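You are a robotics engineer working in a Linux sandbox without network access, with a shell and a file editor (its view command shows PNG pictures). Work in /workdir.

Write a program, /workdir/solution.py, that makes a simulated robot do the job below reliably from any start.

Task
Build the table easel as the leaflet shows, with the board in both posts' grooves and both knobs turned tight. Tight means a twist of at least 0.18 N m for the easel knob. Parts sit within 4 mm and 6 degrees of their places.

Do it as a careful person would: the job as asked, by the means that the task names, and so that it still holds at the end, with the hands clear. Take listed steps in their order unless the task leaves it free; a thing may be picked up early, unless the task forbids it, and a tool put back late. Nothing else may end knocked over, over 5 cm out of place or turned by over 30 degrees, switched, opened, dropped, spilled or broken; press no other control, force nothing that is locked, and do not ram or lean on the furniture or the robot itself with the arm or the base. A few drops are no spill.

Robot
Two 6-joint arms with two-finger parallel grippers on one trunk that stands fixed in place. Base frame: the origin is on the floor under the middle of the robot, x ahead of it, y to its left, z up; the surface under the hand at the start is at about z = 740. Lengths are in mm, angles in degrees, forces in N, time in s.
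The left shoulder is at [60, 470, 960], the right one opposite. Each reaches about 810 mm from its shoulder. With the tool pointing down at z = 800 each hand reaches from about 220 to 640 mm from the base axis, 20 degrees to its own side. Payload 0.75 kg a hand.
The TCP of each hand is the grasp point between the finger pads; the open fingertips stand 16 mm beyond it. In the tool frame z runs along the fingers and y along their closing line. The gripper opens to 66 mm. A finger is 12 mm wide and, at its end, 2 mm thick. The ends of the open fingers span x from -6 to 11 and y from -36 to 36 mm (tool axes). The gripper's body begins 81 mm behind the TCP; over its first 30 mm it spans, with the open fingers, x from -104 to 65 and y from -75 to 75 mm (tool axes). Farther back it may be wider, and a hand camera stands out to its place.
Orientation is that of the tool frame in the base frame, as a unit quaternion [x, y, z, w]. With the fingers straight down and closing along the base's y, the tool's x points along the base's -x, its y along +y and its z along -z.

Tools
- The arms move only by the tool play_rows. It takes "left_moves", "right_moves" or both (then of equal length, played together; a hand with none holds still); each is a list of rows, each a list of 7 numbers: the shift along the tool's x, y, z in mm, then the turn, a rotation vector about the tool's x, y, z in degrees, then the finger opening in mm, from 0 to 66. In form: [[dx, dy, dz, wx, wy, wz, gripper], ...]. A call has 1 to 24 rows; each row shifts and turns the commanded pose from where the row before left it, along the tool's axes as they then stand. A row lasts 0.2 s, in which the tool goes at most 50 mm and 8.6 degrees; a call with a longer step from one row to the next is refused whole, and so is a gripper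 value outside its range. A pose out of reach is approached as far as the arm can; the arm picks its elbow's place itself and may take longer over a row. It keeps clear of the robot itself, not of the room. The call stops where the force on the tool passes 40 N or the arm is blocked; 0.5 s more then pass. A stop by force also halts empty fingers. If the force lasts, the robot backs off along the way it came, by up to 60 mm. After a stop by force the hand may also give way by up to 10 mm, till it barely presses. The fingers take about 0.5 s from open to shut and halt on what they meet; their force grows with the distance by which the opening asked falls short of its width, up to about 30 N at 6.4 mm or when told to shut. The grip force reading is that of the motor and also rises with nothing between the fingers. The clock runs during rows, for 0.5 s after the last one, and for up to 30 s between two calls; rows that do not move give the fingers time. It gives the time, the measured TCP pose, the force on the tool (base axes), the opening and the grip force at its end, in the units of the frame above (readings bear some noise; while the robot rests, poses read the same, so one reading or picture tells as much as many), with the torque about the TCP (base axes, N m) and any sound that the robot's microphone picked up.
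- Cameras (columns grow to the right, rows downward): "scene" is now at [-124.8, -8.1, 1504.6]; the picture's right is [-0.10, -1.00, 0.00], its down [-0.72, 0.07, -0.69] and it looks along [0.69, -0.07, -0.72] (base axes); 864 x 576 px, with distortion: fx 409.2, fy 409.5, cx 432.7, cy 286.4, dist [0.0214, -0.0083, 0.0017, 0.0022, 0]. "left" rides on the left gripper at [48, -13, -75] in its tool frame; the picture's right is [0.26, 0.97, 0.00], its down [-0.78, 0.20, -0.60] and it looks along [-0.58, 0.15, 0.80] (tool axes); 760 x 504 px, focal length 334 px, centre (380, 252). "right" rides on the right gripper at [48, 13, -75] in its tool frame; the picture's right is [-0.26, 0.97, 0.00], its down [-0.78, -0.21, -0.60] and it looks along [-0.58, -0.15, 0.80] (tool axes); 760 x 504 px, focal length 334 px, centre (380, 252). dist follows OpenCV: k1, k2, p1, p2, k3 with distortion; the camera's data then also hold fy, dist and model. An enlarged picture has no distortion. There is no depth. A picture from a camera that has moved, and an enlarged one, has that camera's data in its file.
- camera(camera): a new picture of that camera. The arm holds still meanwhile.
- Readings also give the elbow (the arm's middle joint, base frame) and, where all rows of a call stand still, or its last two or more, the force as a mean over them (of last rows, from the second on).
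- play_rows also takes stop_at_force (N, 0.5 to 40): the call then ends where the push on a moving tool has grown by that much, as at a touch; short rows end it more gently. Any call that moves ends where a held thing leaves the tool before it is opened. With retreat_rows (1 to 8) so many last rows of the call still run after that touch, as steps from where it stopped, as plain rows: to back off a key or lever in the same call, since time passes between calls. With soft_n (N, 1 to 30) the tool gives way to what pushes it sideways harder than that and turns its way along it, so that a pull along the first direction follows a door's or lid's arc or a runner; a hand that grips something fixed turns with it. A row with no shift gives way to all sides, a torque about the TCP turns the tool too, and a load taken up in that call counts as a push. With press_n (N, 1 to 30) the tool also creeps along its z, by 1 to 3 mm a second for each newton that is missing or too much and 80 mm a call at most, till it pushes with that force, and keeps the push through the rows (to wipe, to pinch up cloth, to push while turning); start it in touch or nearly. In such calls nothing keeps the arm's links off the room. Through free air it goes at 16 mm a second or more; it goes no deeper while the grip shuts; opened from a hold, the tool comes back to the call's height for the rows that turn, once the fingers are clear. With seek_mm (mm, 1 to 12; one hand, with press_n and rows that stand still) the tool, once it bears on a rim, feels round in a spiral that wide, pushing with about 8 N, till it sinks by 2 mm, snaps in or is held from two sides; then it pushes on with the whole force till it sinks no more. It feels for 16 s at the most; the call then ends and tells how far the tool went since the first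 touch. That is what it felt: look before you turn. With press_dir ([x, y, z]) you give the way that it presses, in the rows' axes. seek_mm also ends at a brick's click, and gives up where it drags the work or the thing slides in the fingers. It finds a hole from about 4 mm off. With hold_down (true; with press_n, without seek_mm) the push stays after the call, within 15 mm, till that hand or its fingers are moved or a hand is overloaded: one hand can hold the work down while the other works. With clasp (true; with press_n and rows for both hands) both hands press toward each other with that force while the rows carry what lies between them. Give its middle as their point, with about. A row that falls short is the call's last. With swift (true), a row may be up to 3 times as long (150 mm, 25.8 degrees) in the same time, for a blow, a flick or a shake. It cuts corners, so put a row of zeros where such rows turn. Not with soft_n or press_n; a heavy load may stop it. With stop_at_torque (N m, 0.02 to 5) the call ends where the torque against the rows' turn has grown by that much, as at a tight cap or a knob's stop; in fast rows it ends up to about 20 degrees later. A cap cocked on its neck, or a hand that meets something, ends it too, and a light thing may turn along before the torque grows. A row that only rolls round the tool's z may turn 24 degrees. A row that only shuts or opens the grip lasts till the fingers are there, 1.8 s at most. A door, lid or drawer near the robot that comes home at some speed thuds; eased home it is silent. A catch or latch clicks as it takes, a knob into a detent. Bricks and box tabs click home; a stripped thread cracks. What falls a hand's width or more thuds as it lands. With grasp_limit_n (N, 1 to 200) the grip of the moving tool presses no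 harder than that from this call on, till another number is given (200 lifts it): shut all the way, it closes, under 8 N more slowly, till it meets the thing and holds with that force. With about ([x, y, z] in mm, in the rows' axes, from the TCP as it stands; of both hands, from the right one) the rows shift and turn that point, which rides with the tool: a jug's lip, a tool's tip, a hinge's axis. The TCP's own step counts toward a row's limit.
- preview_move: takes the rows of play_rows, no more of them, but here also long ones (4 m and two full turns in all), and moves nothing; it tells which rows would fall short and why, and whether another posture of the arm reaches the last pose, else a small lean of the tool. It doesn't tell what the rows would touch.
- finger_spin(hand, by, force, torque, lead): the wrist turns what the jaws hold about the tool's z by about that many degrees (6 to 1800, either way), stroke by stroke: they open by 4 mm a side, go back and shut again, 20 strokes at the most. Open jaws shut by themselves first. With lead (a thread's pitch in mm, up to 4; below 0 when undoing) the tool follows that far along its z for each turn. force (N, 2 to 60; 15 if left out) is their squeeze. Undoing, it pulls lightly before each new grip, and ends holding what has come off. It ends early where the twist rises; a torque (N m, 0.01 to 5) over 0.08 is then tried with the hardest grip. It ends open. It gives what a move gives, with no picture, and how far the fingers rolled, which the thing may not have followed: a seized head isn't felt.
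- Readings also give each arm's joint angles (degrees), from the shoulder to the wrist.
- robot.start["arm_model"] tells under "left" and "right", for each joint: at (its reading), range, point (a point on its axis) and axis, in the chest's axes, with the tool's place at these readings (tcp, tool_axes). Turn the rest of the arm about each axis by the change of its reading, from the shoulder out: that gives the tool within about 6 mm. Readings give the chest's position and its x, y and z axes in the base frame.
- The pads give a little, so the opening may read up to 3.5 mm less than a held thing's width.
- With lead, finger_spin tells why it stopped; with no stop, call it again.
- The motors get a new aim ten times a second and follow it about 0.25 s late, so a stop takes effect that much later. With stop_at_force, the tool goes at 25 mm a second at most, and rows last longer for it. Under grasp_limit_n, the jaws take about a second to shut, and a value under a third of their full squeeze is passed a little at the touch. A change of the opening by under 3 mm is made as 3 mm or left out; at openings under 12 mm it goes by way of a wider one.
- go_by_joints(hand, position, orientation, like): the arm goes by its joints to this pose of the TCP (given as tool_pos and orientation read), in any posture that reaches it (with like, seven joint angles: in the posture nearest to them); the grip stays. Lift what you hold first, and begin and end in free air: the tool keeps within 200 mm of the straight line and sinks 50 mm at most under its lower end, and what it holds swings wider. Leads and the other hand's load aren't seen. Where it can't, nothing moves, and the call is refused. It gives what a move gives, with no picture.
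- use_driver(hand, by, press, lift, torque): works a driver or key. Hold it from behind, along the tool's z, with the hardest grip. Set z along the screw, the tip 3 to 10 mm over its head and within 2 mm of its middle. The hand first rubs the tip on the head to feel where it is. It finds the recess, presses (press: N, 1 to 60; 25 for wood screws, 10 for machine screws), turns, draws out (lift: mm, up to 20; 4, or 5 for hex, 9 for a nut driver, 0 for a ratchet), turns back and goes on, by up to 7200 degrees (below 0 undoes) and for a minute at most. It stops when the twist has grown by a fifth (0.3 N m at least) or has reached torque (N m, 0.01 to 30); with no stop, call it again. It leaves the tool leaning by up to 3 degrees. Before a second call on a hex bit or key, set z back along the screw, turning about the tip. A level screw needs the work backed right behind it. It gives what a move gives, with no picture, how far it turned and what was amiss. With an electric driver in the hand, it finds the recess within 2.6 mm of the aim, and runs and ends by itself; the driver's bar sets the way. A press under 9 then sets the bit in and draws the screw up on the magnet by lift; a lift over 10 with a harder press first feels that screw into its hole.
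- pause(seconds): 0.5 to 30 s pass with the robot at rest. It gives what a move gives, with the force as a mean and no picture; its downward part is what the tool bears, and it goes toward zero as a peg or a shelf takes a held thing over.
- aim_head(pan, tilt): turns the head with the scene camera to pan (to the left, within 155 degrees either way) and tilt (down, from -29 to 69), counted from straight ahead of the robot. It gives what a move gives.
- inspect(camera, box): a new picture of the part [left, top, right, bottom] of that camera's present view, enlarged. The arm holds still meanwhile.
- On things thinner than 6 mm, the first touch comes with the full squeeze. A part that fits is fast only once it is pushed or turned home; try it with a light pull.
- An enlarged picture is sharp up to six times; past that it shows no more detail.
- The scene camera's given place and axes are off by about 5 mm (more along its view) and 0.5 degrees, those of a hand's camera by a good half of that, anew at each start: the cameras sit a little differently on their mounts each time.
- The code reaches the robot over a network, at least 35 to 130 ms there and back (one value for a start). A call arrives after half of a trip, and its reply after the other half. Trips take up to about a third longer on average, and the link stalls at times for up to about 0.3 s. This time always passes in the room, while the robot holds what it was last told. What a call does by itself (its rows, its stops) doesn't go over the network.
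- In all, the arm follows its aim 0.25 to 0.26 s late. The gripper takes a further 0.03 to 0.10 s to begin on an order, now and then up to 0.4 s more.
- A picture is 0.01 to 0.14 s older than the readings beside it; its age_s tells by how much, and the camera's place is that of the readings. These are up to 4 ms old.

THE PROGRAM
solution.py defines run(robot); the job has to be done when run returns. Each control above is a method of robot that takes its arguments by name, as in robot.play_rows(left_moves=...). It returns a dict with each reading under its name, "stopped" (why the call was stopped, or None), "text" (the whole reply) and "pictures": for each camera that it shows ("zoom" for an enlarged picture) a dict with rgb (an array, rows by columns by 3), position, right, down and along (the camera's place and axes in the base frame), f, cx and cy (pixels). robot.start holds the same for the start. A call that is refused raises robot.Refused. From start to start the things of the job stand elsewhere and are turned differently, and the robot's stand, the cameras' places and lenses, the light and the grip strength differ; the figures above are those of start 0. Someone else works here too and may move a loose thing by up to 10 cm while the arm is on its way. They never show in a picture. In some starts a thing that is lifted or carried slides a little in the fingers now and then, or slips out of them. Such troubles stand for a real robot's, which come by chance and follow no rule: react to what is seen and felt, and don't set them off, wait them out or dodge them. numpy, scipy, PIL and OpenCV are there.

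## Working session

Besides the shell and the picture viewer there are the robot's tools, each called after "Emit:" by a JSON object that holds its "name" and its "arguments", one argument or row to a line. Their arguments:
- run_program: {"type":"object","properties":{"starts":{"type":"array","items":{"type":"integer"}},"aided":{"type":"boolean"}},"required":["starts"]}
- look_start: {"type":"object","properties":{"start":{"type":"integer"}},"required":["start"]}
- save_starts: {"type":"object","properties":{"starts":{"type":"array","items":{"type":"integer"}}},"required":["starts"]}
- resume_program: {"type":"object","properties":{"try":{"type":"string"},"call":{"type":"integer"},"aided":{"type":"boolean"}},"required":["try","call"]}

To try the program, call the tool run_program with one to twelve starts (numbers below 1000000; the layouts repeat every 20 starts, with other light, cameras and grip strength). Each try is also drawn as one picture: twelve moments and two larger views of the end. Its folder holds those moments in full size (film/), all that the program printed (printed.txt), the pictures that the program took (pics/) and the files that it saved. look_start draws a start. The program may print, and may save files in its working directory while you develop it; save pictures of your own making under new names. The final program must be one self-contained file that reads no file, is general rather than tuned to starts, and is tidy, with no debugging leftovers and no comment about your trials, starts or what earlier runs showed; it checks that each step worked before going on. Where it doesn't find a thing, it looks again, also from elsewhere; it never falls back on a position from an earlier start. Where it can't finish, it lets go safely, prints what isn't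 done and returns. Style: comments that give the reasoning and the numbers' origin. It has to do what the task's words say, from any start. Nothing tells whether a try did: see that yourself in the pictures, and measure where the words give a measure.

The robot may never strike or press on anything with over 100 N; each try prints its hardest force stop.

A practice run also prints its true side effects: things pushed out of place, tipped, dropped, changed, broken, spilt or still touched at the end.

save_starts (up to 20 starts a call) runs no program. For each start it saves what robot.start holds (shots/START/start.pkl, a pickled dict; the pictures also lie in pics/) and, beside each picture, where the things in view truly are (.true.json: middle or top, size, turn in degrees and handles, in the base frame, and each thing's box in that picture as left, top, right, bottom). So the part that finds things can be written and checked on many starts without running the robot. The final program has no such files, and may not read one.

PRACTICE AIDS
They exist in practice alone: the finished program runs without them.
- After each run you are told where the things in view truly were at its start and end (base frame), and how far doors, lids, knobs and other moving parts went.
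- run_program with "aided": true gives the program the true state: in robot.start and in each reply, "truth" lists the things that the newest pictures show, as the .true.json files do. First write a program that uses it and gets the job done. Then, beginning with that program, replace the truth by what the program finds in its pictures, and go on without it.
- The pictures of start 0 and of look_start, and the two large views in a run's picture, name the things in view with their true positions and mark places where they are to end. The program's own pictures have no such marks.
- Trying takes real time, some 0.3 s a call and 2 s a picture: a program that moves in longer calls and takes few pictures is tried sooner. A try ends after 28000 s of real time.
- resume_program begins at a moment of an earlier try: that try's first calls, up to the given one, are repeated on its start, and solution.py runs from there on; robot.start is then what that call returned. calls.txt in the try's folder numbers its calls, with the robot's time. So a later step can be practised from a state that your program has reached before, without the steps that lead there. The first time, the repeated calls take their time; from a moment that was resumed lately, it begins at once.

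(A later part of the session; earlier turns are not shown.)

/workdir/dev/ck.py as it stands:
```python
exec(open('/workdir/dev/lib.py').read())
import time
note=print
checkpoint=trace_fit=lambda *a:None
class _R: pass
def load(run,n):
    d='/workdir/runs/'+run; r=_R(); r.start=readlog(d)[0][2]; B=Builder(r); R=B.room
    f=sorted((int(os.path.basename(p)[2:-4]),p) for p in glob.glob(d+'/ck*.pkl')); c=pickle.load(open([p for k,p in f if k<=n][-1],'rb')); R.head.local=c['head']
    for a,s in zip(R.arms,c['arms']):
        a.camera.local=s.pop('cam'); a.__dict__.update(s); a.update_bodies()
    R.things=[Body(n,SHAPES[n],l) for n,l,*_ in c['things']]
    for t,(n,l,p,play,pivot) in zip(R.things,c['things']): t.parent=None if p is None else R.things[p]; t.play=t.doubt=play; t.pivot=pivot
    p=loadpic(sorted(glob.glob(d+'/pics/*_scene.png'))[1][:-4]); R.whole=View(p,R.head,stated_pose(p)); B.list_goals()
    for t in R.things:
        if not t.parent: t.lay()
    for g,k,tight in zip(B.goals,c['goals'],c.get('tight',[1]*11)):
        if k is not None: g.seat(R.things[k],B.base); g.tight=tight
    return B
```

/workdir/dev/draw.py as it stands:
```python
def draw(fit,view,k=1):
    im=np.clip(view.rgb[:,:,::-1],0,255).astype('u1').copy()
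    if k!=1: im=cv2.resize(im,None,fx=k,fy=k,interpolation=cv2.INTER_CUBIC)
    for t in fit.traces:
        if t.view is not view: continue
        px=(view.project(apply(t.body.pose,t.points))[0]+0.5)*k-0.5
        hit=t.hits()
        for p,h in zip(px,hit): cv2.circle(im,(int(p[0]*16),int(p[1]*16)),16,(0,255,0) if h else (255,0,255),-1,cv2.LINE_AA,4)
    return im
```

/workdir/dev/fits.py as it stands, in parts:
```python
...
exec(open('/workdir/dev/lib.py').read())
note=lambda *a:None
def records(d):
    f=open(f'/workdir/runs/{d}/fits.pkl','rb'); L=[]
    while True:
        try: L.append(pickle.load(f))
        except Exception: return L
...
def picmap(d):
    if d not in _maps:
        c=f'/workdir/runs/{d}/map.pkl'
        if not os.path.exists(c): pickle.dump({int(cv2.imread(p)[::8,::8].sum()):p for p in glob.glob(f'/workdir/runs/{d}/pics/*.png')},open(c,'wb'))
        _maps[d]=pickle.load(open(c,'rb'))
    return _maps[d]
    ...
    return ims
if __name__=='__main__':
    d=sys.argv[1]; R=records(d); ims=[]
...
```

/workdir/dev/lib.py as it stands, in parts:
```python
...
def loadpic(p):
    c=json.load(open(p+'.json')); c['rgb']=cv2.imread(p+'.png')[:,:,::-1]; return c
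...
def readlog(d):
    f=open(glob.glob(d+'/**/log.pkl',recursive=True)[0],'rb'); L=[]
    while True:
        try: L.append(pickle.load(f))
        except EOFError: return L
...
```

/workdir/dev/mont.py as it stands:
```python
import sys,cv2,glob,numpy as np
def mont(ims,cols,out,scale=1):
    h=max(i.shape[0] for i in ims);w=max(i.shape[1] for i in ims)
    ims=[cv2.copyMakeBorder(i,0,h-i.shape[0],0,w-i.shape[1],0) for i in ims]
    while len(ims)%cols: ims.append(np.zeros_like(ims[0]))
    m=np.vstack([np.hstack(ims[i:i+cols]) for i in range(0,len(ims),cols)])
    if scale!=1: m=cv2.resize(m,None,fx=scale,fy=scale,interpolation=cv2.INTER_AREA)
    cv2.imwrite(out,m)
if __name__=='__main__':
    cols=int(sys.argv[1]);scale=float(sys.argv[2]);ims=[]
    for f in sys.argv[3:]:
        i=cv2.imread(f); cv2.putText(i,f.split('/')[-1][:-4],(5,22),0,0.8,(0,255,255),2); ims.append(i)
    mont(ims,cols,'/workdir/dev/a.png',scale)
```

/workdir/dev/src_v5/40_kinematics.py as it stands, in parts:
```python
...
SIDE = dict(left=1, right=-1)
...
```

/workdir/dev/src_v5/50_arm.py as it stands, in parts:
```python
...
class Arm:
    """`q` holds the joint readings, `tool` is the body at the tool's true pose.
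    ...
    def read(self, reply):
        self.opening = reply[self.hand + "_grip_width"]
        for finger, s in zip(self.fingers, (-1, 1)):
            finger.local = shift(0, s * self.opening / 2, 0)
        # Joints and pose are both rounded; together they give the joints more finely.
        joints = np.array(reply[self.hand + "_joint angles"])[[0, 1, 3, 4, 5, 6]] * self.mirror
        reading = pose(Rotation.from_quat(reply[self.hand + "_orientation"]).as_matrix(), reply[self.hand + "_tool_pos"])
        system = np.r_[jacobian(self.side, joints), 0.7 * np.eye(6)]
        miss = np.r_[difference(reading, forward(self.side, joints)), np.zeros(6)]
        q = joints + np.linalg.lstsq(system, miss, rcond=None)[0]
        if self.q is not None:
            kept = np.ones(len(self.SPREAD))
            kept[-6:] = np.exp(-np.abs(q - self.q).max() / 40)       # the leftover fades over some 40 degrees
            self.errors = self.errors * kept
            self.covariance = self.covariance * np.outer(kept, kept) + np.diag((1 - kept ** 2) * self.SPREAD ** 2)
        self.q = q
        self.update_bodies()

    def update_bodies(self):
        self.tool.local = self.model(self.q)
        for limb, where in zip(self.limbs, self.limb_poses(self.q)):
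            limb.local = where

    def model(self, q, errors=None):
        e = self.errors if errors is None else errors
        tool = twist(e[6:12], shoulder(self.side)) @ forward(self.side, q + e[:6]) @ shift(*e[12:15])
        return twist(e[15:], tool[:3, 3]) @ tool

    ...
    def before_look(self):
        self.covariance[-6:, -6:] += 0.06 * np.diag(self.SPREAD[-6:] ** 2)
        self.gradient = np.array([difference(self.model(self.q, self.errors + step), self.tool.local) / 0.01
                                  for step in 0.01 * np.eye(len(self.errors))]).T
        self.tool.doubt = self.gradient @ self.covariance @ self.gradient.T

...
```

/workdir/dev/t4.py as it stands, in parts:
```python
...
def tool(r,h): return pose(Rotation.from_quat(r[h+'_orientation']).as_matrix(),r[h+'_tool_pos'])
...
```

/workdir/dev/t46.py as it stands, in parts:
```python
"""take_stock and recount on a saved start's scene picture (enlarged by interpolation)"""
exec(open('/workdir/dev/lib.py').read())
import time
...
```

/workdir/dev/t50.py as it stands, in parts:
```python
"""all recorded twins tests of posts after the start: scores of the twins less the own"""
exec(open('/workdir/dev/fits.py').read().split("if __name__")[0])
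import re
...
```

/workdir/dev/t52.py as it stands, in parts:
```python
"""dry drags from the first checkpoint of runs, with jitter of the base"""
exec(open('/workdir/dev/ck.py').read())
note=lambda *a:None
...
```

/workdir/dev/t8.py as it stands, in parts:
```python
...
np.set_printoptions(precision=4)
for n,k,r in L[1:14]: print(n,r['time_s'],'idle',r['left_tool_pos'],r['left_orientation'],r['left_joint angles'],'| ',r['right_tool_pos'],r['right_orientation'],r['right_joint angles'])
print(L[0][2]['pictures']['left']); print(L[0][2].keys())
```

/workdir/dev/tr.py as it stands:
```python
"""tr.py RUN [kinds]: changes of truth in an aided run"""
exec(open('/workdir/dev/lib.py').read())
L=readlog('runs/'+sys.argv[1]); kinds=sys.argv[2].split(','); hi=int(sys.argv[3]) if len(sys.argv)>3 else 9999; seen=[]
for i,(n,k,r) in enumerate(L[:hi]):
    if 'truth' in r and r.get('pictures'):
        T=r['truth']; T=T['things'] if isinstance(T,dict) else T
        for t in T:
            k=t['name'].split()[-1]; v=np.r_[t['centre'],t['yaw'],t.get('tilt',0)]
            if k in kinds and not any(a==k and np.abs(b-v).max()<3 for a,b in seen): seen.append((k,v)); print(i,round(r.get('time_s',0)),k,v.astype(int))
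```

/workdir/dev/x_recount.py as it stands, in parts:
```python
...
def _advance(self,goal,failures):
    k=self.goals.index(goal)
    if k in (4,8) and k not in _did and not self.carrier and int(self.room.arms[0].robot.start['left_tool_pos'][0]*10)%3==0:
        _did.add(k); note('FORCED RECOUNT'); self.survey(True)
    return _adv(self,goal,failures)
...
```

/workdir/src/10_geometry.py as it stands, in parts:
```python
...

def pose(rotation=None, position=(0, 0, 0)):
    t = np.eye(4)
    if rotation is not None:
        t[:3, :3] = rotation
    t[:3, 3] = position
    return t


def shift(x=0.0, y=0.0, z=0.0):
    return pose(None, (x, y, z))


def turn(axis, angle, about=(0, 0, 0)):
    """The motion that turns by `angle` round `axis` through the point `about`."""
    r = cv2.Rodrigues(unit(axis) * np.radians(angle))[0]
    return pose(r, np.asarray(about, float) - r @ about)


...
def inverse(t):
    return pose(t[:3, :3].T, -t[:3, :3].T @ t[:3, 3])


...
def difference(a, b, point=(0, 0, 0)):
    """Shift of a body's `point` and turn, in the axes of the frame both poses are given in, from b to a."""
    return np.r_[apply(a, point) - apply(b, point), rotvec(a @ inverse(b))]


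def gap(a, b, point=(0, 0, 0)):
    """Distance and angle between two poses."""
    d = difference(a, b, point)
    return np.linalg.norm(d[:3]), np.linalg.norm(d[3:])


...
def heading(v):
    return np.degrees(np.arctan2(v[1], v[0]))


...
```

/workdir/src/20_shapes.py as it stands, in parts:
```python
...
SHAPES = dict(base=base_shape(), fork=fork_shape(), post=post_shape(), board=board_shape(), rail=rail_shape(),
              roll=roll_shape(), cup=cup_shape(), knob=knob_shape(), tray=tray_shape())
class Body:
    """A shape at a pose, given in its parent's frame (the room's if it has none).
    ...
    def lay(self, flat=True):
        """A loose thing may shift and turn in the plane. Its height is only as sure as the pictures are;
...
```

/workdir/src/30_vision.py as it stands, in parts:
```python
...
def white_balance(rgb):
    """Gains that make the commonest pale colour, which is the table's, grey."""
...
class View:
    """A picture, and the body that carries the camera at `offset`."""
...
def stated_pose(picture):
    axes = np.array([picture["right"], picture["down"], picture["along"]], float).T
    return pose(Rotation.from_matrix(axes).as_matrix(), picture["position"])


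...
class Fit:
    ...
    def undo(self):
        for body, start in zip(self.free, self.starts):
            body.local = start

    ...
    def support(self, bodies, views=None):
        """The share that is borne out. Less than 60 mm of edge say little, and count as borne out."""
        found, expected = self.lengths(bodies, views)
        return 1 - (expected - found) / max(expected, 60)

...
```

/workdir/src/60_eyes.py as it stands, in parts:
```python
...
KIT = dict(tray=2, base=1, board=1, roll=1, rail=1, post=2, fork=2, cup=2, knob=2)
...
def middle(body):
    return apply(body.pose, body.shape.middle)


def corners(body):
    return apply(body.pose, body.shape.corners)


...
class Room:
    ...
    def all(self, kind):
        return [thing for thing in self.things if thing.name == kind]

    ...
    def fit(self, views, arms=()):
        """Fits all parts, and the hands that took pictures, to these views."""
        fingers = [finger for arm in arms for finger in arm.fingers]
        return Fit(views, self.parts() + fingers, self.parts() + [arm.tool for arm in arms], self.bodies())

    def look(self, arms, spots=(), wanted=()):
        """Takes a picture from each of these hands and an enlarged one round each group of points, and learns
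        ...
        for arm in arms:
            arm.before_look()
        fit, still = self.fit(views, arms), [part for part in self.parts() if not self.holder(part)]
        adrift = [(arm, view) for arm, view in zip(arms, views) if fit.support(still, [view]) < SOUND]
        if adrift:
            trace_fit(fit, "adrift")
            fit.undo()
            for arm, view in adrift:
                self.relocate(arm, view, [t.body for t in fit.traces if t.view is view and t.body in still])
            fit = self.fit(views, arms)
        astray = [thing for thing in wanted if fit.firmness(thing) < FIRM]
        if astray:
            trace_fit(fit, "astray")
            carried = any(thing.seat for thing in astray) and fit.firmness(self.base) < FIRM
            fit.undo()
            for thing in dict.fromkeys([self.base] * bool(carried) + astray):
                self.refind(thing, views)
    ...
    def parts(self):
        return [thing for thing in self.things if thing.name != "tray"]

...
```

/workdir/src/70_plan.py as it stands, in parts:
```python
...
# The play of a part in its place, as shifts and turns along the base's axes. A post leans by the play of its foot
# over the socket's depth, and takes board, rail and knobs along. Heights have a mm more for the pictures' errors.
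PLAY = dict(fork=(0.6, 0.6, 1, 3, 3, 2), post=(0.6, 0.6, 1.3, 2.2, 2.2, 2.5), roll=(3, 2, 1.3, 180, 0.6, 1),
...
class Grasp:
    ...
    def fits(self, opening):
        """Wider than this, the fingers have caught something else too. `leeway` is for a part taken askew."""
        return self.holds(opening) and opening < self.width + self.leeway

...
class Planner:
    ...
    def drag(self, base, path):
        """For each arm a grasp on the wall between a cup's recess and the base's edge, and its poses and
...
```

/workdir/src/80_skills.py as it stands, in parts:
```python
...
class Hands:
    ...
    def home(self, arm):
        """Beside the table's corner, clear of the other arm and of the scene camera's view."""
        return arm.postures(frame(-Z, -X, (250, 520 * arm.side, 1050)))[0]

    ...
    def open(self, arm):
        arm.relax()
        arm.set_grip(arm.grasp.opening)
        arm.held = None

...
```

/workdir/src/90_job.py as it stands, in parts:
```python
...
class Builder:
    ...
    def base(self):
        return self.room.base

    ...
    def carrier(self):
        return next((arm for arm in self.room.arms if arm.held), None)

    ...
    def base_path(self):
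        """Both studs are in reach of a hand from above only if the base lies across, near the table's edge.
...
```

```bash
cd /workdir; cat dev/lib.py; cat > dev/t53.py <<'EOF'
"""replay of the calibration views in other orders"""
exec(open('/workdir/dev/ck.py').read())
src=open('/workdir/dev/fits.py').read(); exec(src[src.index('note=lambda'):src.index('if __name__')])
np.set_printoptions(precision=1,suppress=True,linewidth=220)
def setup(run):
    d='/workdir/runs/'+run; L=readlog(d); R=records(run)
    cks=sorted(int(os.path.basename(p)[2:-4]) for p in glob.glob(d+'/ck*.pkl'))
    final=pickle.load(open(d+'/ck%03d.pkl'%cks[-1],'rb'))
    first=[]
    for r in R:
        if len(r['views'])==1 and r['bodies'][r['views'][0][4]][0]=='camera' and r['n']<cks[0]:
            if not first or first[-1]['views'][0][0]!=r['views'][0][0]: first.append(r)
    return d,L,first,final,cks
def replay(run,hand,order,S):
    d,L,first,final,cks=S
    B=load(run,cks[0]); Rm=B.room; k=list(SIDE).index(hand); arm=Rm.arms[k]
    side=lambda r:np.sign(r['bodies'][r['bodies'][r['views'][0][4]][3]][1])
    recs=[r for r in first if side(r)==arm.side]
    r0=recs[0]; st=dict(zip(r0['free'],r0['starts']))
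    Rm.things=[Body(n,SHAPES[n],st.get(i,l)) for i,(n,s,l,p,pv) in enumerate(r0['bodies']) if n in KIT]
    for t in Rm.things: t.lay(); t.doubt=t.play
    arm.errors=np.zeros(21); arm.covariance=np.diag(arm.SPREAD**2); arm.q=None
    other=Rm.arms[1-k]; other.q=B.hands.home(other); other.update_bodies()
    class W:
        def __init__(s,*a): pass
    out=[]
    global note
    note=lambda *a: out.append('R') if 'relocate' in str(a[0]) else None
    wide=[p for p in sorted(glob.glob(d+'/pics/*_zoom.png'))][0]; wp=loadpic(wide[:-4])
    Rm.wide_view=lambda: View(wp,Rm.head,stated_pose(wp),white_balance(wp['rgb']))
    for i in order:
        if i>=len(recs): continue
        r=recs[i]; n=r['n']
        while L[n][0]!='camera': n-=1
        arm.read(L[n][2]); cs,pic,off,bal,c=r['views'][0]
        v=View({**pic,'rgb':cv2.imread(picmap(run)[cs])[:,:,::-1]},arm.camera,off,bal); Rm.hand_view=lambda a:v
        before=arm.tool.pose
        try:
            Rm.look([arm]); arm.before_look(); f=Rm.fit([v],[arm]); out.append('%.2f(%d)'%(f.support(Rm.parts()),gap(before,arm.tool.pose)[0])); f.undo()
        except Trouble: out.append('no')
    e=final['arms'][k]['errors'].copy(); e[15:]=0; m=arm.errors.copy(); m[15:]=0
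    qs=[]
    for n,kw,rep in L[60:]:
        if n=='camera' and kw['camera']==hand: qs.append(np.array(rep[hand+'_joint angles'])[[0,1,3,4,5,6]]*arm.mirror)
    miss=np.array([gap(arm.model(q,m),arm.model(q,e))[0] for q in qs])
    return '%4.1f %4.1f  %-44s'%(miss.mean(),miss.max(),' '.join(out))
if __name__=='__main__':
  for run in sys.argv[1:]:
    S=setup(run)
    print(run,*[replay(run,'left',o,S) for o in ((0,1,2,3),(0,3,2,1),(0,3,2))],flush=True)
EOF
OMP_NUM_THREADS=1 timeout 500 python3 -u dev/t53.py 027_start229 027_start201 024_start104 024_start108; cat dev/o1.txt
```

```text
import glob, json, pickle, sys, os
import numpy as np, cv2
np.set_printoptions(precision=2,suppress=True,linewidth=200)
for _f in sorted(glob.glob('/workdir/src/[0-9]*.py')): exec(compile(open(_f).read(),_f,'exec'))
sys.path.insert(0,'/workdir/dev')
from mont import mont
def loadpic(p):
    c=json.load(open(p+'.json')); c['rgb']=cv2.imread(p+'.png')[:,:,::-1]; return c
exec(open('/workdir/dev/draw.py').read())
def truth_bodies(i,things=None):
    T=things or json.load(open(f'/workdir/shots/{i}/pics/000_scene.true.json'))['things']; out=[]
    ry=[t['yaw'] for t in T if t['name']=='paper roll'][0]
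    for t in T:
        n=t['name'].split()[-1]
        if n not in SHAPES: continue
        sh=SHAPES[n]; mid=(sh.corners.min(0)+sh.corners.max(0))/2
        if n=='tray': t={**t,'yaw':t['yaw']+90,'centre':[*t['centre'][:2],748]}
        yaw=t['yaw']; R={'fork':turn(X,-90),'board':turn(X,-90),'roll':turn(Y,90),'post':turn(Y,90)@turn(Z,180)}.get(n,np.eye(4))
        if n=='post': yaw=ry
        out.append(Body(n,SHAPES[n],shift(*t['centre'])@turn(Z,yaw)@R@shift(*-mid)))
    return out
def rundir(n=None):
    return sorted(glob.glob('/workdir/runs/*'))[-1] if n is None else glob.glob('/workdir/runs/%03d_*'%int(n))[0]
def readlog(d):
    f=open(glob.glob(d+'/**/log.pkl',recursive=True)[0],'rb'); L=[]
    while True:
        try: L.append(pickle.load(f))
        except EOFError: return L
def callpic(d,k): return loadpic(glob.glob(d+'/pics/%03d_*.png'%k)[0][:-4])Traceback (most recent call last):
  File "/workdir/dev/t53.py", line 50, in <module>
    print(run,*[replay(run,'left',o,S) for o in ((0,1,2,3),(0,3,2,1),(0,3,2))],flush=True)
                ~~~~~~^^^^^^^^^^^^^^^^
  File "/workdir/dev/t53.py", line 35, in replay
    arm.read(L[n][2]); cs,pic,off,bal,c=r['views'][0]
    ~~~~~~~~^^^^^^^^^
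  File "/workdir/src/50_arm.py", line 43, in read
    self.opening = reply[self.hand + "_grip_width"]
                   ~~~~~^^^^^^^^^^^^^^^^^^^^^^^^^^^
KeyError: 'left_grip_width'
```

```bash
cd /workdir; ps aux | grep -v grep | grep t52; cat dev/o1.txt; python3 - <<'EOF'
import re
s=open('/workdir/dev/t53.py').read()
s=s.replace("while L[n][0]!='camera': n-=1","while hand+'_grip_width' not in L[n][2]: n-=1")
s=s.replace("""    for n,kw,rep in L[60:]:
        if n=='camera' and kw['camera']==hand: qs.append""","""    for (n,kw,_),(_,_,rep) in zip(L[61:],L[60:]):
        if n=='camera' and kw['camera']==hand and hand+'_joint angles' in rep: qs.append""")
open('/workdir/dev/t53.py','w').write(s)
EOF
OMP_NUM_THREADS=1 timeout 500 python3 -u dev/t53.py 027_start229 027_start201 024_start104 024_start108; cat dev/o1.txt
```

```text
027_start229 27.6 33.8  0.94(14) R 0.64(1) 0.78(3) R 0.95(30)         4.4  6.5  0.94(14) R 0.95(31) R 0.79(23) R 0.67(5)      5.1 10.8  0.94(14) R 0.95(31) R 0.79(23)              
027_start201  4.0  9.8  0.96(12) R 0.70(3) 0.84(3)                    4.3 10.0  0.96(12) 0.87(4) 0.70(1)                      4.8 10.7  0.96(12) 0.87(4)                            
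024_start104  2.4  3.2  0.98(10) R 0.73(4) 0.90(4)                    2.5  4.6  0.98(10) 0.89(3) R 0.75(2)                    2.3  5.1  0.98(10) 0.89(3)                            
024_start108  5.1  8.5  0.99(5) R 0.62(7) 0.88(6) 0.98(1)             1.9  3.1  0.99(5) 0.98(3) 0.90(2) 0.72(0)               2.0  3.2  0.99(5) 0.98(3) 0.90(2)                     
027_start218 0 ['5/20 rl lr 211s', '17/17 rl rl 214s', 'done']
027_start218 1 ['2/18 rl lr 14s', '17/17 rl rl 17s', 'done']
027_start218 2 ['20/20 rl rl 3s', 'done']
```

```bash
cd /workdir; cat > dev/t54.py <<'EOF'
import glob,pickle,numpy as np,os
np.set_printoptions(precision=1,suppress=True,linewidth=220,sign=' ')
E=[]
for d in sorted(glob.glob('/workdir/runs/02[47]_start*')):
    c=sorted((int(os.path.basename(p)[2:-4]),p) for p in glob.glob(d+'/ck*.pkl'))
    if not c or c[-1][0]<400: continue
    f=pickle.load(open(c[-1][1],'rb'))
    for a in f['arms']: E.append(a['errors'][:15]); print(d[-3:],' '.join('%5.1f'%v for v in a['errors'][:15]))
E=np.array(E); print('mean',E.mean(0)); print('rms',np.sqrt((E**2).mean(0)))
EOF
python3 dev/t54.py; cat dev/o1.txt
```

```text
100  -0.5   0.2  -0.2   1.0   2.0   0.0  -3.3  -2.6  -1.8  -0.2  -0.3  -0.2   0.5   0.6  -0.5
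100   0.5   0.6   0.1  -2.4   1.6  -5.2  -7.8  -1.7  -0.8   0.1  -0.7   0.2  -0.4   0.0   0.0
102  -0.4   0.1  -0.2   1.1  -2.3  -2.7 -18.2  -2.0   0.9  -0.0   0.2  -0.1  -0.2   0.2  -0.1
102   0.1   0.4  -0.0  -1.5  -1.8  -2.5 -20.4   0.6   3.2  -0.1  -0.0   0.1  -0.4  -0.2   0.4
103   1.0   0.3  -0.1  -4.3   0.5  -2.0  -1.0  12.2   1.6  -0.1  -0.3   0.4  -0.2   0.1  -0.2
103  -0.6  -0.3  -0.3   2.6  -0.1   1.3  -3.4   6.9  -1.5   0.4   0.4  -0.2  -0.5  -0.0   0.0
104   0.6  -0.8   0.4  -2.3  -0.5   0.4   7.9  -3.4   0.9  -0.2   0.6   0.2   0.0   0.1  -0.3
104  -0.3  -0.0  -0.2   2.0   0.5   1.3  11.4  -7.7   1.9   0.1   0.3  -0.1  -0.4  -0.0   0.2
105  -0.3  -0.8   0.0   1.7  -0.1  -0.5  -5.6  -4.7   0.7   0.2   0.8  -0.1  -0.2   0.2  -0.2
105   0.9   0.5  -0.4  -3.9   0.8   0.3  -3.8   1.0   1.4  -0.3  -0.2   0.3  -0.6   0.0   0.0
107   0.4   0.3   0.2  -2.2  -0.4  -1.2   0.7   2.0   2.2  -0.1  -0.4   0.2   0.2   0.2  -0.3
107  -0.3   0.2   0.2   1.6   0.0   0.4   0.1  -2.1  -0.2   0.4  -0.3  -0.2  -0.8  -0.0   0.3
108   0.8   0.2  -0.6  -4.1  -0.6   0.6   1.0   7.5   0.9  -0.3   0.0   0.4   0.2   0.1  -0.1
108  -0.0   0.2  -0.0   0.4   1.0  -1.7   8.5   2.0  -1.1   0.2  -0.2  -0.0  -0.5   0.0   0.3
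110  -0.7   0.6  -0.4   3.3  -0.7   0.6 -12.1  -0.8   2.3   0.4  -0.4  -0.3  -0.1  -0.4  -0.4
110  -0.5  -0.2  -0.5   2.1   0.5  -0.6  -9.8  -0.1  -2.9   0.4   0.3  -0.2  -0.4   0.2  -0.2
113  -1.1   0.0   0.0   4.6   0.9  -0.1  -1.1   0.5   0.9   0.2  -0.0  -0.4   0.0   0.1  -0.4
113   1.1   0.3  -0.0  -5.1  -0.9   4.9  -9.0   8.7  -1.8  -0.0  -0.3   0.4  -0.3   0.2  -0.5
116  -0.4   0.2  -0.0  -0.0  -0.7   1.4   1.6   6.3   1.5   0.1  -0.1  -0.1  -0.2   0.1  -0.5
116  -0.2   0.3  -0.6  -0.8   0.0  -7.0  -6.5   7.5  -0.2   0.1   0.1  -0.1  -0.3  -0.0  -0.0
118  -0.1   0.1  -0.2   0.9   0.0  -0.1  -0.5   3.0   0.1   0.0   0.0  -0.0  -0.1   0.0  -0.2
118   0.2  -0.4   0.3  -0.3  -2.0   5.0  -2.0   3.9   0.9  -0.0   0.3   0.1  -0.2  -0.1  -0.0
117  -0.1   0.2  -0.1  -1.4   2.4   4.7  16.7  -1.2   2.6   0.0   0.1  -0.0  -0.3  -0.2  -0.3
117  -0.6   0.1  -0.3   1.8   1.1   2.8   4.2  -6.4  -0.4   0.4   0.2  -0.2  -0.5  -0.0  -0.3
201  -0.3  -0.5  -0.4   2.2  -0.0  -5.4 -18.8  -3.9   0.9   0.2   0.6  -0.1   0.0  -0.5  -0.4
201   0.1  -0.1  -0.2   1.2   1.3  -5.0  -3.8  -1.9   1.3   0.2   0.3   0.0  -0.4   0.0   0.1
206   0.0   0.3  -0.4  -2.7   0.9   2.0   7.3   5.8   1.1   0.0  -0.2   0.0   0.0   0.3  -0.3
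206  -0.0   0.3  -0.2  -2.2   1.2  -1.3  -4.5   5.5  -4.0  -0.0  -0.5  -0.0  -0.5   0.1  -0.6
211   0.3  -0.0  -0.0  -1.0   2.0   3.4  10.5  -0.5   0.6  -0.3   0.2   0.1  -0.4  -0.1  -0.2
211   0.6   0.2   0.2  -2.0  -0.7  -1.0   6.1  -0.7   2.7  -0.2  -0.0   0.2  -0.2  -0.2   0.1
214  -0.9   0.2  -0.1   1.2  -1.3  -1.0  -3.0  -4.9   1.9   0.1  -0.2  -0.3   0.2   0.1   0.1
214  -0.1  -0.1  -0.4  -2.3   0.0  -2.8 -14.3  -2.1  -2.4   0.2   0.2  -0.0  -0.4   0.2  -0.1
219  -0.4   0.2   0.3   1.7   0.2  -4.6   7.5   1.3   2.1   0.2  -0.2  -0.1  -0.3  -0.2  -0.2
219   0.4  -0.0  -0.0  -2.3   3.7  -2.2  16.0   5.8   1.9  -0.3   0.1   0.1  -0.2  -0.2   0.1
220  -0.3   0.2  -0.6   1.0   2.1  -0.0   0.8  -1.4   1.3   0.2   0.1  -0.1   0.0   0.5  -0.7
220   0.6   0.4   0.2  -2.4   1.6  -5.0   0.0   0.2  -1.5   0.1  -0.6   0.2  -0.3   0.0  -0.3
222  -0.0   0.1  -0.3   1.1  -2.3  -2.5  -6.2 -13.8   2.4   0.2   0.1  -0.0   0.1  -0.1  -0.1
222   0.5   0.1   0.1  -1.5  -1.9  -2.5   1.0 -11.4   1.3  -0.0   0.1   0.2  -0.3   0.2   0.2
229  -0.6  -0.0   0.1   3.3   2.2  -1.4  13.4   0.6  -0.5   0.4  -0.2  -0.2  -0.4  -0.3  -0.2
229  -0.8   0.7  -0.1   4.8  -1.7  -1.9   3.6  -2.5   2.7   0.2  -0.5  -0.3  -0.3  -0.1   0.1
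232   0.4   0.4  -0.5  -0.7  -1.6   0.5 -13.9   4.7   2.1  -0.1   0.2   0.1  -0.4   0.0  -0.3
232   0.1   0.0  -0.0   0.4   1.5   2.0   3.2   4.4   3.5  -0.1   0.3   0.0  -0.1  -0.0   0.3
237   0.0  -0.1   0.1  -1.4   2.4   4.6   4.0  10.0   2.2   0.0   0.4   0.0  -0.2  -0.2  -0.1
237  -0.6   0.1  -0.2   1.8   1.1   2.6  -7.1   6.6   2.8   0.1   0.4  -0.2  -0.3   0.1   0.1
mean [-0.   0.1 -0.1 -0.1  0.3 -0.5 -1.1  0.7  0.8  0.1  0.  -0.  -0.2  0.  -0.1]
rms [ 0.5  0.3  0.3  2.4  1.4  2.9  8.8  5.4  1.9  0.2  0.3  0.2  0.3  0.2  0.3]
027_start218 0 ['5/20 rl lr 211s', '17/17 rl rl 214s', 'done']
027_start218 1 ['2/18 rl lr 14s', '17/17 rl rl 17s', 'done']
027_start218 2 ['20/20 rl rl 3s', 'done']
027_start218 3 ["the hands can't both reach the base"]
027_start218 4 ['19/19 rl lr 4s', 'done']
```

```bash
cd /workdir; cat > dev/t55.py <<'EOF'
s=open('/workdir/dev/t53.py').read(); exec(s[:s.index("if __name__=='__main__':\n  for run")])
_m=View.may_show
def may(self,body):
    far=self.carrier.name=='camera' and np.linalg.norm(middle(body)-self.pose[:3,3])>LIM
    return not far and _m(self,body)
View.may_show=may
Arm.SPREAD[6]=9
for run in sys.argv[1:]:
    S=setup(run); out=[]
    for LIM,o in ((520,(0,1,2,3)),(520,(0,3,2,1)),(5000,(0,3,2,1))): out.append(replay(run,'left',o,S))
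    print(run[-3:],*out,flush=True)
EOF
OMP_NUM_THREADS=1 timeout 570 python3 -u dev/t55.py 027_start229 027_start201 024_start104 024_start108 024_start100 024_start113 024_start116 024_start117 027_start220 027_start222 024_start110; cat dev/o1.txt
```

```text
229 28.5 35.1  0.94(14) 0.85(2) 0.87(1) R 0.95(31)           8.2 14.8  0.94(14) R 0.95(31) R no R 0.85(23)           4.4  6.1  0.94(14) R 0.95(31) R 0.79(25) R 0.66(4)    
201  4.3  9.6  0.96(12) 0.97(2) 0.96(2)                      4.2  9.6  0.96(12) 0.96(3) 0.97(1)                      4.0 10.0  0.96(12) 0.87(3) 0.70(1)                    
104  1.8  3.1  0.98(10) 0.96(4) 0.92(2)                      1.9  3.1  0.98(10) 0.94(4) 0.96(2)                      2.7  4.8  0.98(10) 0.88(4) R 0.71(2)                  
108  2.0  3.5  0.99(5) 0.95(3) 0.99(2) 0.98(2)               1.8  3.6  0.99(5) 0.98(3) 0.99(2) 0.96(1)               1.9  3.0  0.99(5) 0.98(3) 0.84(3) 0.70(0)             
100  3.8  5.9  0.92(7) 0.95(4) 0.97(2)                       3.7  6.0  0.92(7) 0.97(4) 0.95(3)                       3.9  7.0  0.92(7) 0.92(3) 0.67(6)                     
113  3.2  5.2  0.97(6) 0.94(2) 0.96(1)                       3.2  5.0  0.97(6) 0.96(1) 0.95(3)                       3.0  4.6  0.97(6) 0.92(1) 0.70(2)                     
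116  1.4  2.3  0.93(2) 0.91(2) 0.93(1) 0.94(3)               1.4  2.4  0.93(2) 0.94(3) 0.93(2) 0.92(1)               1.3  2.0  0.93(2) 0.94(3) 0.80(1) 0.72(1)             
117  1.4  1.7  0.92(7) 0.89(1) 0.94(1) 0.98(2)               1.2  1.6  0.92(7) 0.98(1) 0.94(1) 0.89(1)               1.2  1.7  0.92(7) 0.98(1) 0.91(1) 0.73(1)             
220  2.8  4.0  0.92(3) 0.96(2) 0.94(2)                       2.7  3.9  0.92(3) 0.94(3) 0.97(2)                       2.6  3.6  0.92(3) 0.85(2) 0.73(1)                     
222  1.7  2.5  0.97(19) 0.96(3) 0.98(1)                      1.6  2.5  0.97(19) 0.98(2) 0.96(2)                      1.6  2.3  0.97(19) 0.92(2) 0.77(2)                    
110  2.6  4.4  0.97(6) 0.95(3) 0.99(1)                       2.5  4.0  0.97(6) 0.98(2) 0.95(1)                       2.4  3.8  0.97(6) 0.88(2) 0.73(0)                     
027_start218 0 ['5/20 rl lr 211s', '17/17 rl rl 214s', 'done']
027_start218 1 ['2/18 rl lr 14s', '17/17 rl rl 17s', 'done']
027_start218 2 ['20/20 rl rl 3s', 'done']
027_start218 3 ["the hands can't both reach the base"]
027_start218 4 ['19/19 rl lr 4s', 'done']
027_start218 5 ['5/21 rl lr 17s', '17/17 rl rl 21s', 'done']
027_start218 6 ['19/19 rl rl 4s', 'done']
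027_start218 7 ['3/19 rl lr 17s', '17/17 rl rl 22s', 'done']
027_start218 8 ['5/21 rl lr 22s', '17/17 rl rl 26s', 'done']
027_start218 9 ['4/20 rl lr 16s', '17/17 rl rl 20s', 'done']
```

```bash
cd /workdir; cat > dev/t56.py <<'EOF'
exec(open('/workdir/dev/lib.py').read())
L=readlog('/workdir/runs/027_start229')
for n in range(20,36):
    name,k,r=L[n]
    print(n,name,{a:np.round(b,1) if not isinstance(b,str) else b for a,b in k.items()})
    if 'left_joint angles' in r: print('    ',r['time_s'],r['left_joint angles'],r['left_tool_pos'],r['left_wrist_force'],r['left_moment'],r['text'][:200].replace('\n',' '))
    for c,p in r.get('pictures',{}).items(): print('    ',c,p['position'],p['along'],p.get('age_s'))
EOF
python3 dev/t56.py
```

```text
20 inspect {'camera': 'scene', 'box': array([534, 260, 678, 356])}
     zoom [-129.7    0.  1496.6] [ 0.62  0.   -0.79] 0.133
21 inspect {'camera': 'scene', 'box': array([457, 260, 601, 356])}
     zoom [-129.7    0.  1496.6] [ 0.62  0.   -0.79] 0.113
22 go_by_joints {'hand': 'left', 'position': array([445.9, 133.1, 973.9]), 'orientation': array([ 0.3,  1. , -0. ,  0. ]), 'like': array([40.9, 31.8,  0. , 61.9, -0. , 86.4,  5.9])}
     16.5 [41.1, 31.7, 0.0, 62.1, -0.1, 86.3, 6.0] [442.3, 136.2, 963.6] [-9.6, 9.2, -2.0] [0.02, 0.1, -0.04] time_s: 16.5 left_tool_pos: [442.3, 136.2, 963.6] left_orientation: [0.302, 0.953, 0.001, -0.001] left_wrist_force: [-9.6, 9.2, -2.0] left_moment: [0.02, 0.1, -0.04] left_grip_width: 66.0 left_gripper
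23 camera {'camera': 'left'}
     left [ 395.4  154.5 1038. ] [ 0.56 -0.2  -0.8 ] 0.13
24 go_by_joints {'hand': 'left', 'position': array([446.8, 266.1, 982.2]), 'orientation': array([ 0.6,  0.7, -0.2,  0.3]), 'like': array([ 12.9,   7.8,   0. , 106. ,  42.2,  57.7, -91.2])}
     19.1 [13.0, 8.1, 0.0, 105.6, 41.7, 57.9, -90.8] [446.1, 265.5, 969.7] [10.7, -2.4, -0.4] [0.09, 0.09, -0.01] time_s: 19.1 left_tool_pos: [446.1, 265.5, 969.7] left_orientation: [0.63, 0.707, -0.202, 0.251] left_wrist_force: [10.7, -2.4, -0.4] left_moment: [0.09, 0.09, -0.01] left_grip_width: 66.0 left_grippe
25 camera {'camera': 'left'}
     left [421.6 347.8 999. ] [ 0.28 -0.92 -0.28] 0.133
26 inspect {'camera': 'scene', 'box': array([101,  83, 765, 526])}
     zoom [-129.7    0.  1496.6] [ 0.62  0.   -0.79] 0.116
27 go_by_joints {'hand': 'left', 'position': array([373.6, 201.2, 975.4]), 'orientation': array([0.6, 0.8, 0.1, 0.3]), 'like': array([ 47.6,  -4.1,   0. , 121.1, -28.1,  33.8,  -7.1])}
     23.9 [47.4, -4.2, 0.0, 121.0, -27.4, 33.8, -7.8] [374.7, 203.4, 965.4] [7.3, -5.9, 0.8] [0.09, 0.08, 0.01] time_s: 23.9 left_tool_pos: [374.7, 203.4, 965.4] left_orientation: [0.574, 0.761, 0.082, 0.293] left_wrist_force: [7.3, -5.9, 0.8] left_moment: [0.09, 0.08, 0.01] left_grip_width: 66.0 left_gripper_f
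28 camera {'camera': 'left'}
     left [ 315.2  260.5 1003. ] [ 0.66 -0.65 -0.38] 0.126
29 go_by_joints {'hand': 'left', 'position': array([465.9,  37.3, 972.8]), 'orientation': array([ 0.7, -0.7,  0.1, -0.2]), 'like': array([ 53.9,  57.6,   0. ,  17.8, -22.6, 100.2, 142.2])}
     27.4 [53.9, 57.3, 0.0, 18.1, -22.5, 100.0, 142.3] [466.7, 39.7, 963.1] [-6.2, 10.2, -1.3] [-0.01, 0.04, -0.11] time_s: 27.4 left_tool_pos: [466.7, 39.7, 963.1] left_orientation: [0.713, -0.673, 0.066, -0.183] left_wrist_force: [-6.2, 10.2, -1.3] left_moment: [-0.01, 0.04, -0.11] left_grip_width: 66.0 left_grip
30 camera {'camera': 'left'}
     left [ 456.9  -19.  1026. ] [ 0.08  0.71 -0.7 ] 0.124
31 inspect {'camera': 'scene', 'box': array([101,  83, 765, 526])}
     zoom [-129.7    0.  1496.6] [ 0.62  0.   -0.79] 0.134
32 go_by_joints {'hand': 'left', 'position': array([ 254.9,  515.6, 1068.4]), 'orientation': array([ 0. ,  1. , -0. ,  0.1]), 'like': array([-17.3, -35.1,   0. , 120.8,   4.2,  87.2, -17.2])}
     32.2 [-17.2, -35.3, 0.0, 120.3, 4.1, 87.2, -17.2] [256.3, 515.6, 1068.1] [5.4, -0.4, 4.0] [0.0, 0.11, 0.08] time_s: 32.2 left_tool_pos: [256.3, 515.6, 1068.1] left_orientation: [0.0, 0.997, -0.014, 0.077] left_wrist_force: [5.4, -0.4, 4.0] left_moment: [0.0, 0.11, 0.08] left_grip_width: 66.0 left_gripper_fo
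33 go_by_joints {'hand': 'right', 'position': array([ 444.9, -128.8,  974.1]), 'orientation': array([-0.3,  1. ,  0. ,  0. ]), 'like': array([41.2, 32.3,  0. , 61. ,  0. , 86.8,  6.2])}
     34.5 [-17.4, -35.4, 0.0, 120.9, 4.3, 87.1, -17.6] [254.8, 515.3, 1065.4] [4.2, -0.7, 3.6] [0.0, 0.15, 0.06] time_s: 34.5 left_tool_pos: [254.8, 515.3, 1065.4] left_orientation: [0.001, 0.997, -0.017, 0.073] left_wrist_force: [4.2, -0.7, 3.6] left_moment: [0.0, 0.15, 0.06] left_grip_width: 66.0 left_gripper_
34 camera {'camera': 'right'}
     right [ 395.4 -150.2 1037.9] [ 0.56  0.21 -0.8 ] 0.11
35 inspect {'camera': 'scene', 'box': array([101,  83, 765, 526])}
     zoom [-129.7    0.  1496.6] [ 0.62  0.   -0.79] 0.109
```

```bash
cd /workdir; cat > dev/t57.py <<'EOF'
exec(open('/workdir/dev/lib.py').read())
np.set_printoptions(precision=1,suppress=True,linewidth=220)
A=[]
for d in sorted(glob.glob('/workdir/runs/02[47]_start*')):
    L=readlog(d); last=L[0][2]; cam={}; prev=None
    for n,(name,k,r) in enumerate(L):
        if 'left_joint angles' in r: last=r; prev=name
        if name=='camera' and k['camera'] in SIDE:
            h=k['camera']; p=r['pictures'][h]
            t=pose(Rotation.from_quat(last[h+'_orientation']).as_matrix(),last[h+'_tool_pos'])
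            cam.setdefault(h,inverse(t)@stated_pose(p))
            now=stated_pose(p)@inverse(cam[h]); g=gap(now,t); A.append((prev=='go_by_joints',*g))
            if g[0]>3.5: print(d[-3:],n,h,prev,difference(now,t),last[h+'_joint angles'],[x for x in r if x not in('pictures',)])
A=np.array(A)
for j in (0,1): print(j,(A[:,0]==j).sum(),np.percentile(A[A[:,0]==j,1],[50,75,90,97,99]),np.percentile(A[A[:,0]==j,2],[50,75,90,97,99]))
EOF
python3 dev/t57.py | tail -50
```

```text
103 892 left go_by_joints [-3.  -1.5 -1.   0.   0.1 -0. ] [70.1, 27.7, 0.0, 99.3, -30.0, 48.3, -95.9] ['stopped', 'text', 'taken', 'truth']
110 177 left play_rows [-0.5  2.  -5.4  0.5  0.3  0.1] [22.2, 50.6, 0.0, 96.9, -72.8, -69.3, 30.6] ['stopped', 'text', 'taken', 'truth']
219 725 left go_by_joints [-0.9 -3.7 -0.5 -0.2  0.1 -0. ] [72.0, 49.5, 0.0, 57.5, -18.9, 67.4, -104.2] ['stopped', 'text', 'taken', 'truth']
219 780 left go_by_joints [-0.8 -3.5 -0.6 -0.1  0.  -0.1] [65.2, 22.9, 0.0, 107.1, -24.9, 44.4, -99.3] ['stopped', 'text', 'taken', 'truth']
0 2443 [1.7 2.1 2.4 2.8 3.1] [0.1 0.2 0.2 0.3 0.4]
1 860 [1.4 2.  2.4 2.8 3. ] [0.1 0.2 0.2 0.3 0.3]
```

```bash
cd /workdir; cat > dev/t58.py <<'EOF'
exec(open('/workdir/dev/lib.py').read())
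import re
for d in sorted(glob.glob('/workdir/runs/02[2-7]_start*')):
    if not os.path.exists(d+'/log.pkl'): continue
    L=readlog(d); last=L[0][2]; N=open(d+'/notes.txt').read().split('\n'); seen=None
    for n,(name,k,r) in enumerate(L):
        if 'left_joint angles' in r: last=r; prev=name
        if name=='camera' and k['camera'] in SIDE and last[k['camera']+'_joint angles'][3]<33 and prev=='go_by_joints':
            l=[x for x in N if re.match(r'\[(%d|%d|%d)\] +(fit|reloc)'%(n,n+1,n+2),x)][:1]
            print(d[-7:],n,k['camera'],last[k['camera']+'_joint angles'],r['pictures'][k['camera']].get('age_s'),l[0][-70:] if l else '')
EOF
python3 dev/t58.py | tail -50; grep -n "JOINT_LOW" src/40_kinematics.py
```

```text
tart116 407 left [46.2, 35.2, 0.0, 31.2, 18.5, 93.9, -37.4] 0.018 [408]       fit   | [-0.13  0.68 -0.13 -0.06  0.07 -0.07] | 0.98 0.94
tart117 3 right [57.9, 47.7, 0.0, 28.8, 0.0, 104.9, 57.4] 0.038 
tart118 396 left [46.0, 35.9, 0.0, 29.5, 19.5, 94.7, -39.7] 0.086 [397]       fit   | [ 0.63  0.73 -0.41  0.02  0.01 -0.01] | 0.98 0.91
tart117 3 right [57.9, 47.7, 0.0, 28.8, 0.0, 104.9, 57.4] 0.038 
tart220 363 left [56.0, 36.2, 0.0, 29.8, 15.7, 89.8, -29.6] 0.114 [364]       fit   | [-1.54 -0.13  0.14 -0.17 -0.18  0.06] | 0.96 0.91
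tart229 30 left [53.9, 57.3, 0.0, 18.1, -22.5, 100.0, 142.3] 0.124  0.39 cup 0.32 cup 0.14 | [ 2.24  3.26  2.16 -0.02 -0.28  0.46] | 0.24
tart237 3 right [58.8, 50.8, 0.0, 29.7, -0.1, 101.0, 58.2] 0.029 
tart237 576 left [53.0, 32.2, 0.0, 31.7, 6.9, 103.4, 150.3] 0.023 [577]       fit   | [ 1.22  0.09  0.29 -0.37  0.11 -0.12] | 0.95 0.94
11:JOINT_LOW = np.array([-175, -104, 2, -175, -105, -175])
57:        if np.all((q > JOINT_LOW + margin) & (q < JOINT_HIGH - margin)):
```

```bash
cd /workdir; python3 dev/tr.py 027_start218 base,tray 120; cat > dev/t59.py <<'EOF'
exec(open('/workdir/dev/ck.py').read())
run='027_start218'; trial=3
B=load(run,44); R=B.room; P=B.planner; arms=R.arms
rng=np.random.default_rng(trial)
B.base.pose=shift(*rng.normal(0,(12,12)))@B.base.pose@turn(Z,rng.normal(0,4))
print(B.base.pose[:2,3],heading(B.base.pose[:3,0]))
for t in R.all('tray'): print(corners(t)[:,:2].min(0),corners(t)[:,:2].max(0))
for a in arms: a.opening=66; a.q=B.hands.home(a); a.update_bodies()
path=B.base_path()
for p in path: print(p[:2,3].round(),round(heading(p[:3,0])),end='; ')
print(P.drag(B.base,path[:2]) is None)
EOF
OMP_NUM_THREADS=1 python3 dev/t59.py
```

```text
0 0 base [443 -53 755 176   0]
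0 0 tray [492 304 748 -88   0]
0 0 tray [ 499 -308  752  -89    0]
[466.  -89.8] 177.10769163112735
[ 326.61 -457.02] [ 659.45 -173.58]
[324.62 152.68] [662.87 442.51]
[466. -90.] 177; [464. -77.] 177; [462. -63.] 177; [459. -50.] 177; [457. -37.] 177; [455. -24.] 177; [453. -10.] 177; [453. -10.] -174; [453. -10.] -164; [453. -10.] -155; [453. -10.] -146; [453. -10.] -136; [453. -10.] -127; [453. -10.] -118; [453. -10.] -109; [453. -10.] -99; [453. -10.] -90; [441.  -8.] -90; [429.  -5.] -90; [417.  -3.] -90; [405.   0.] -90; drag 2 inf []
True
```

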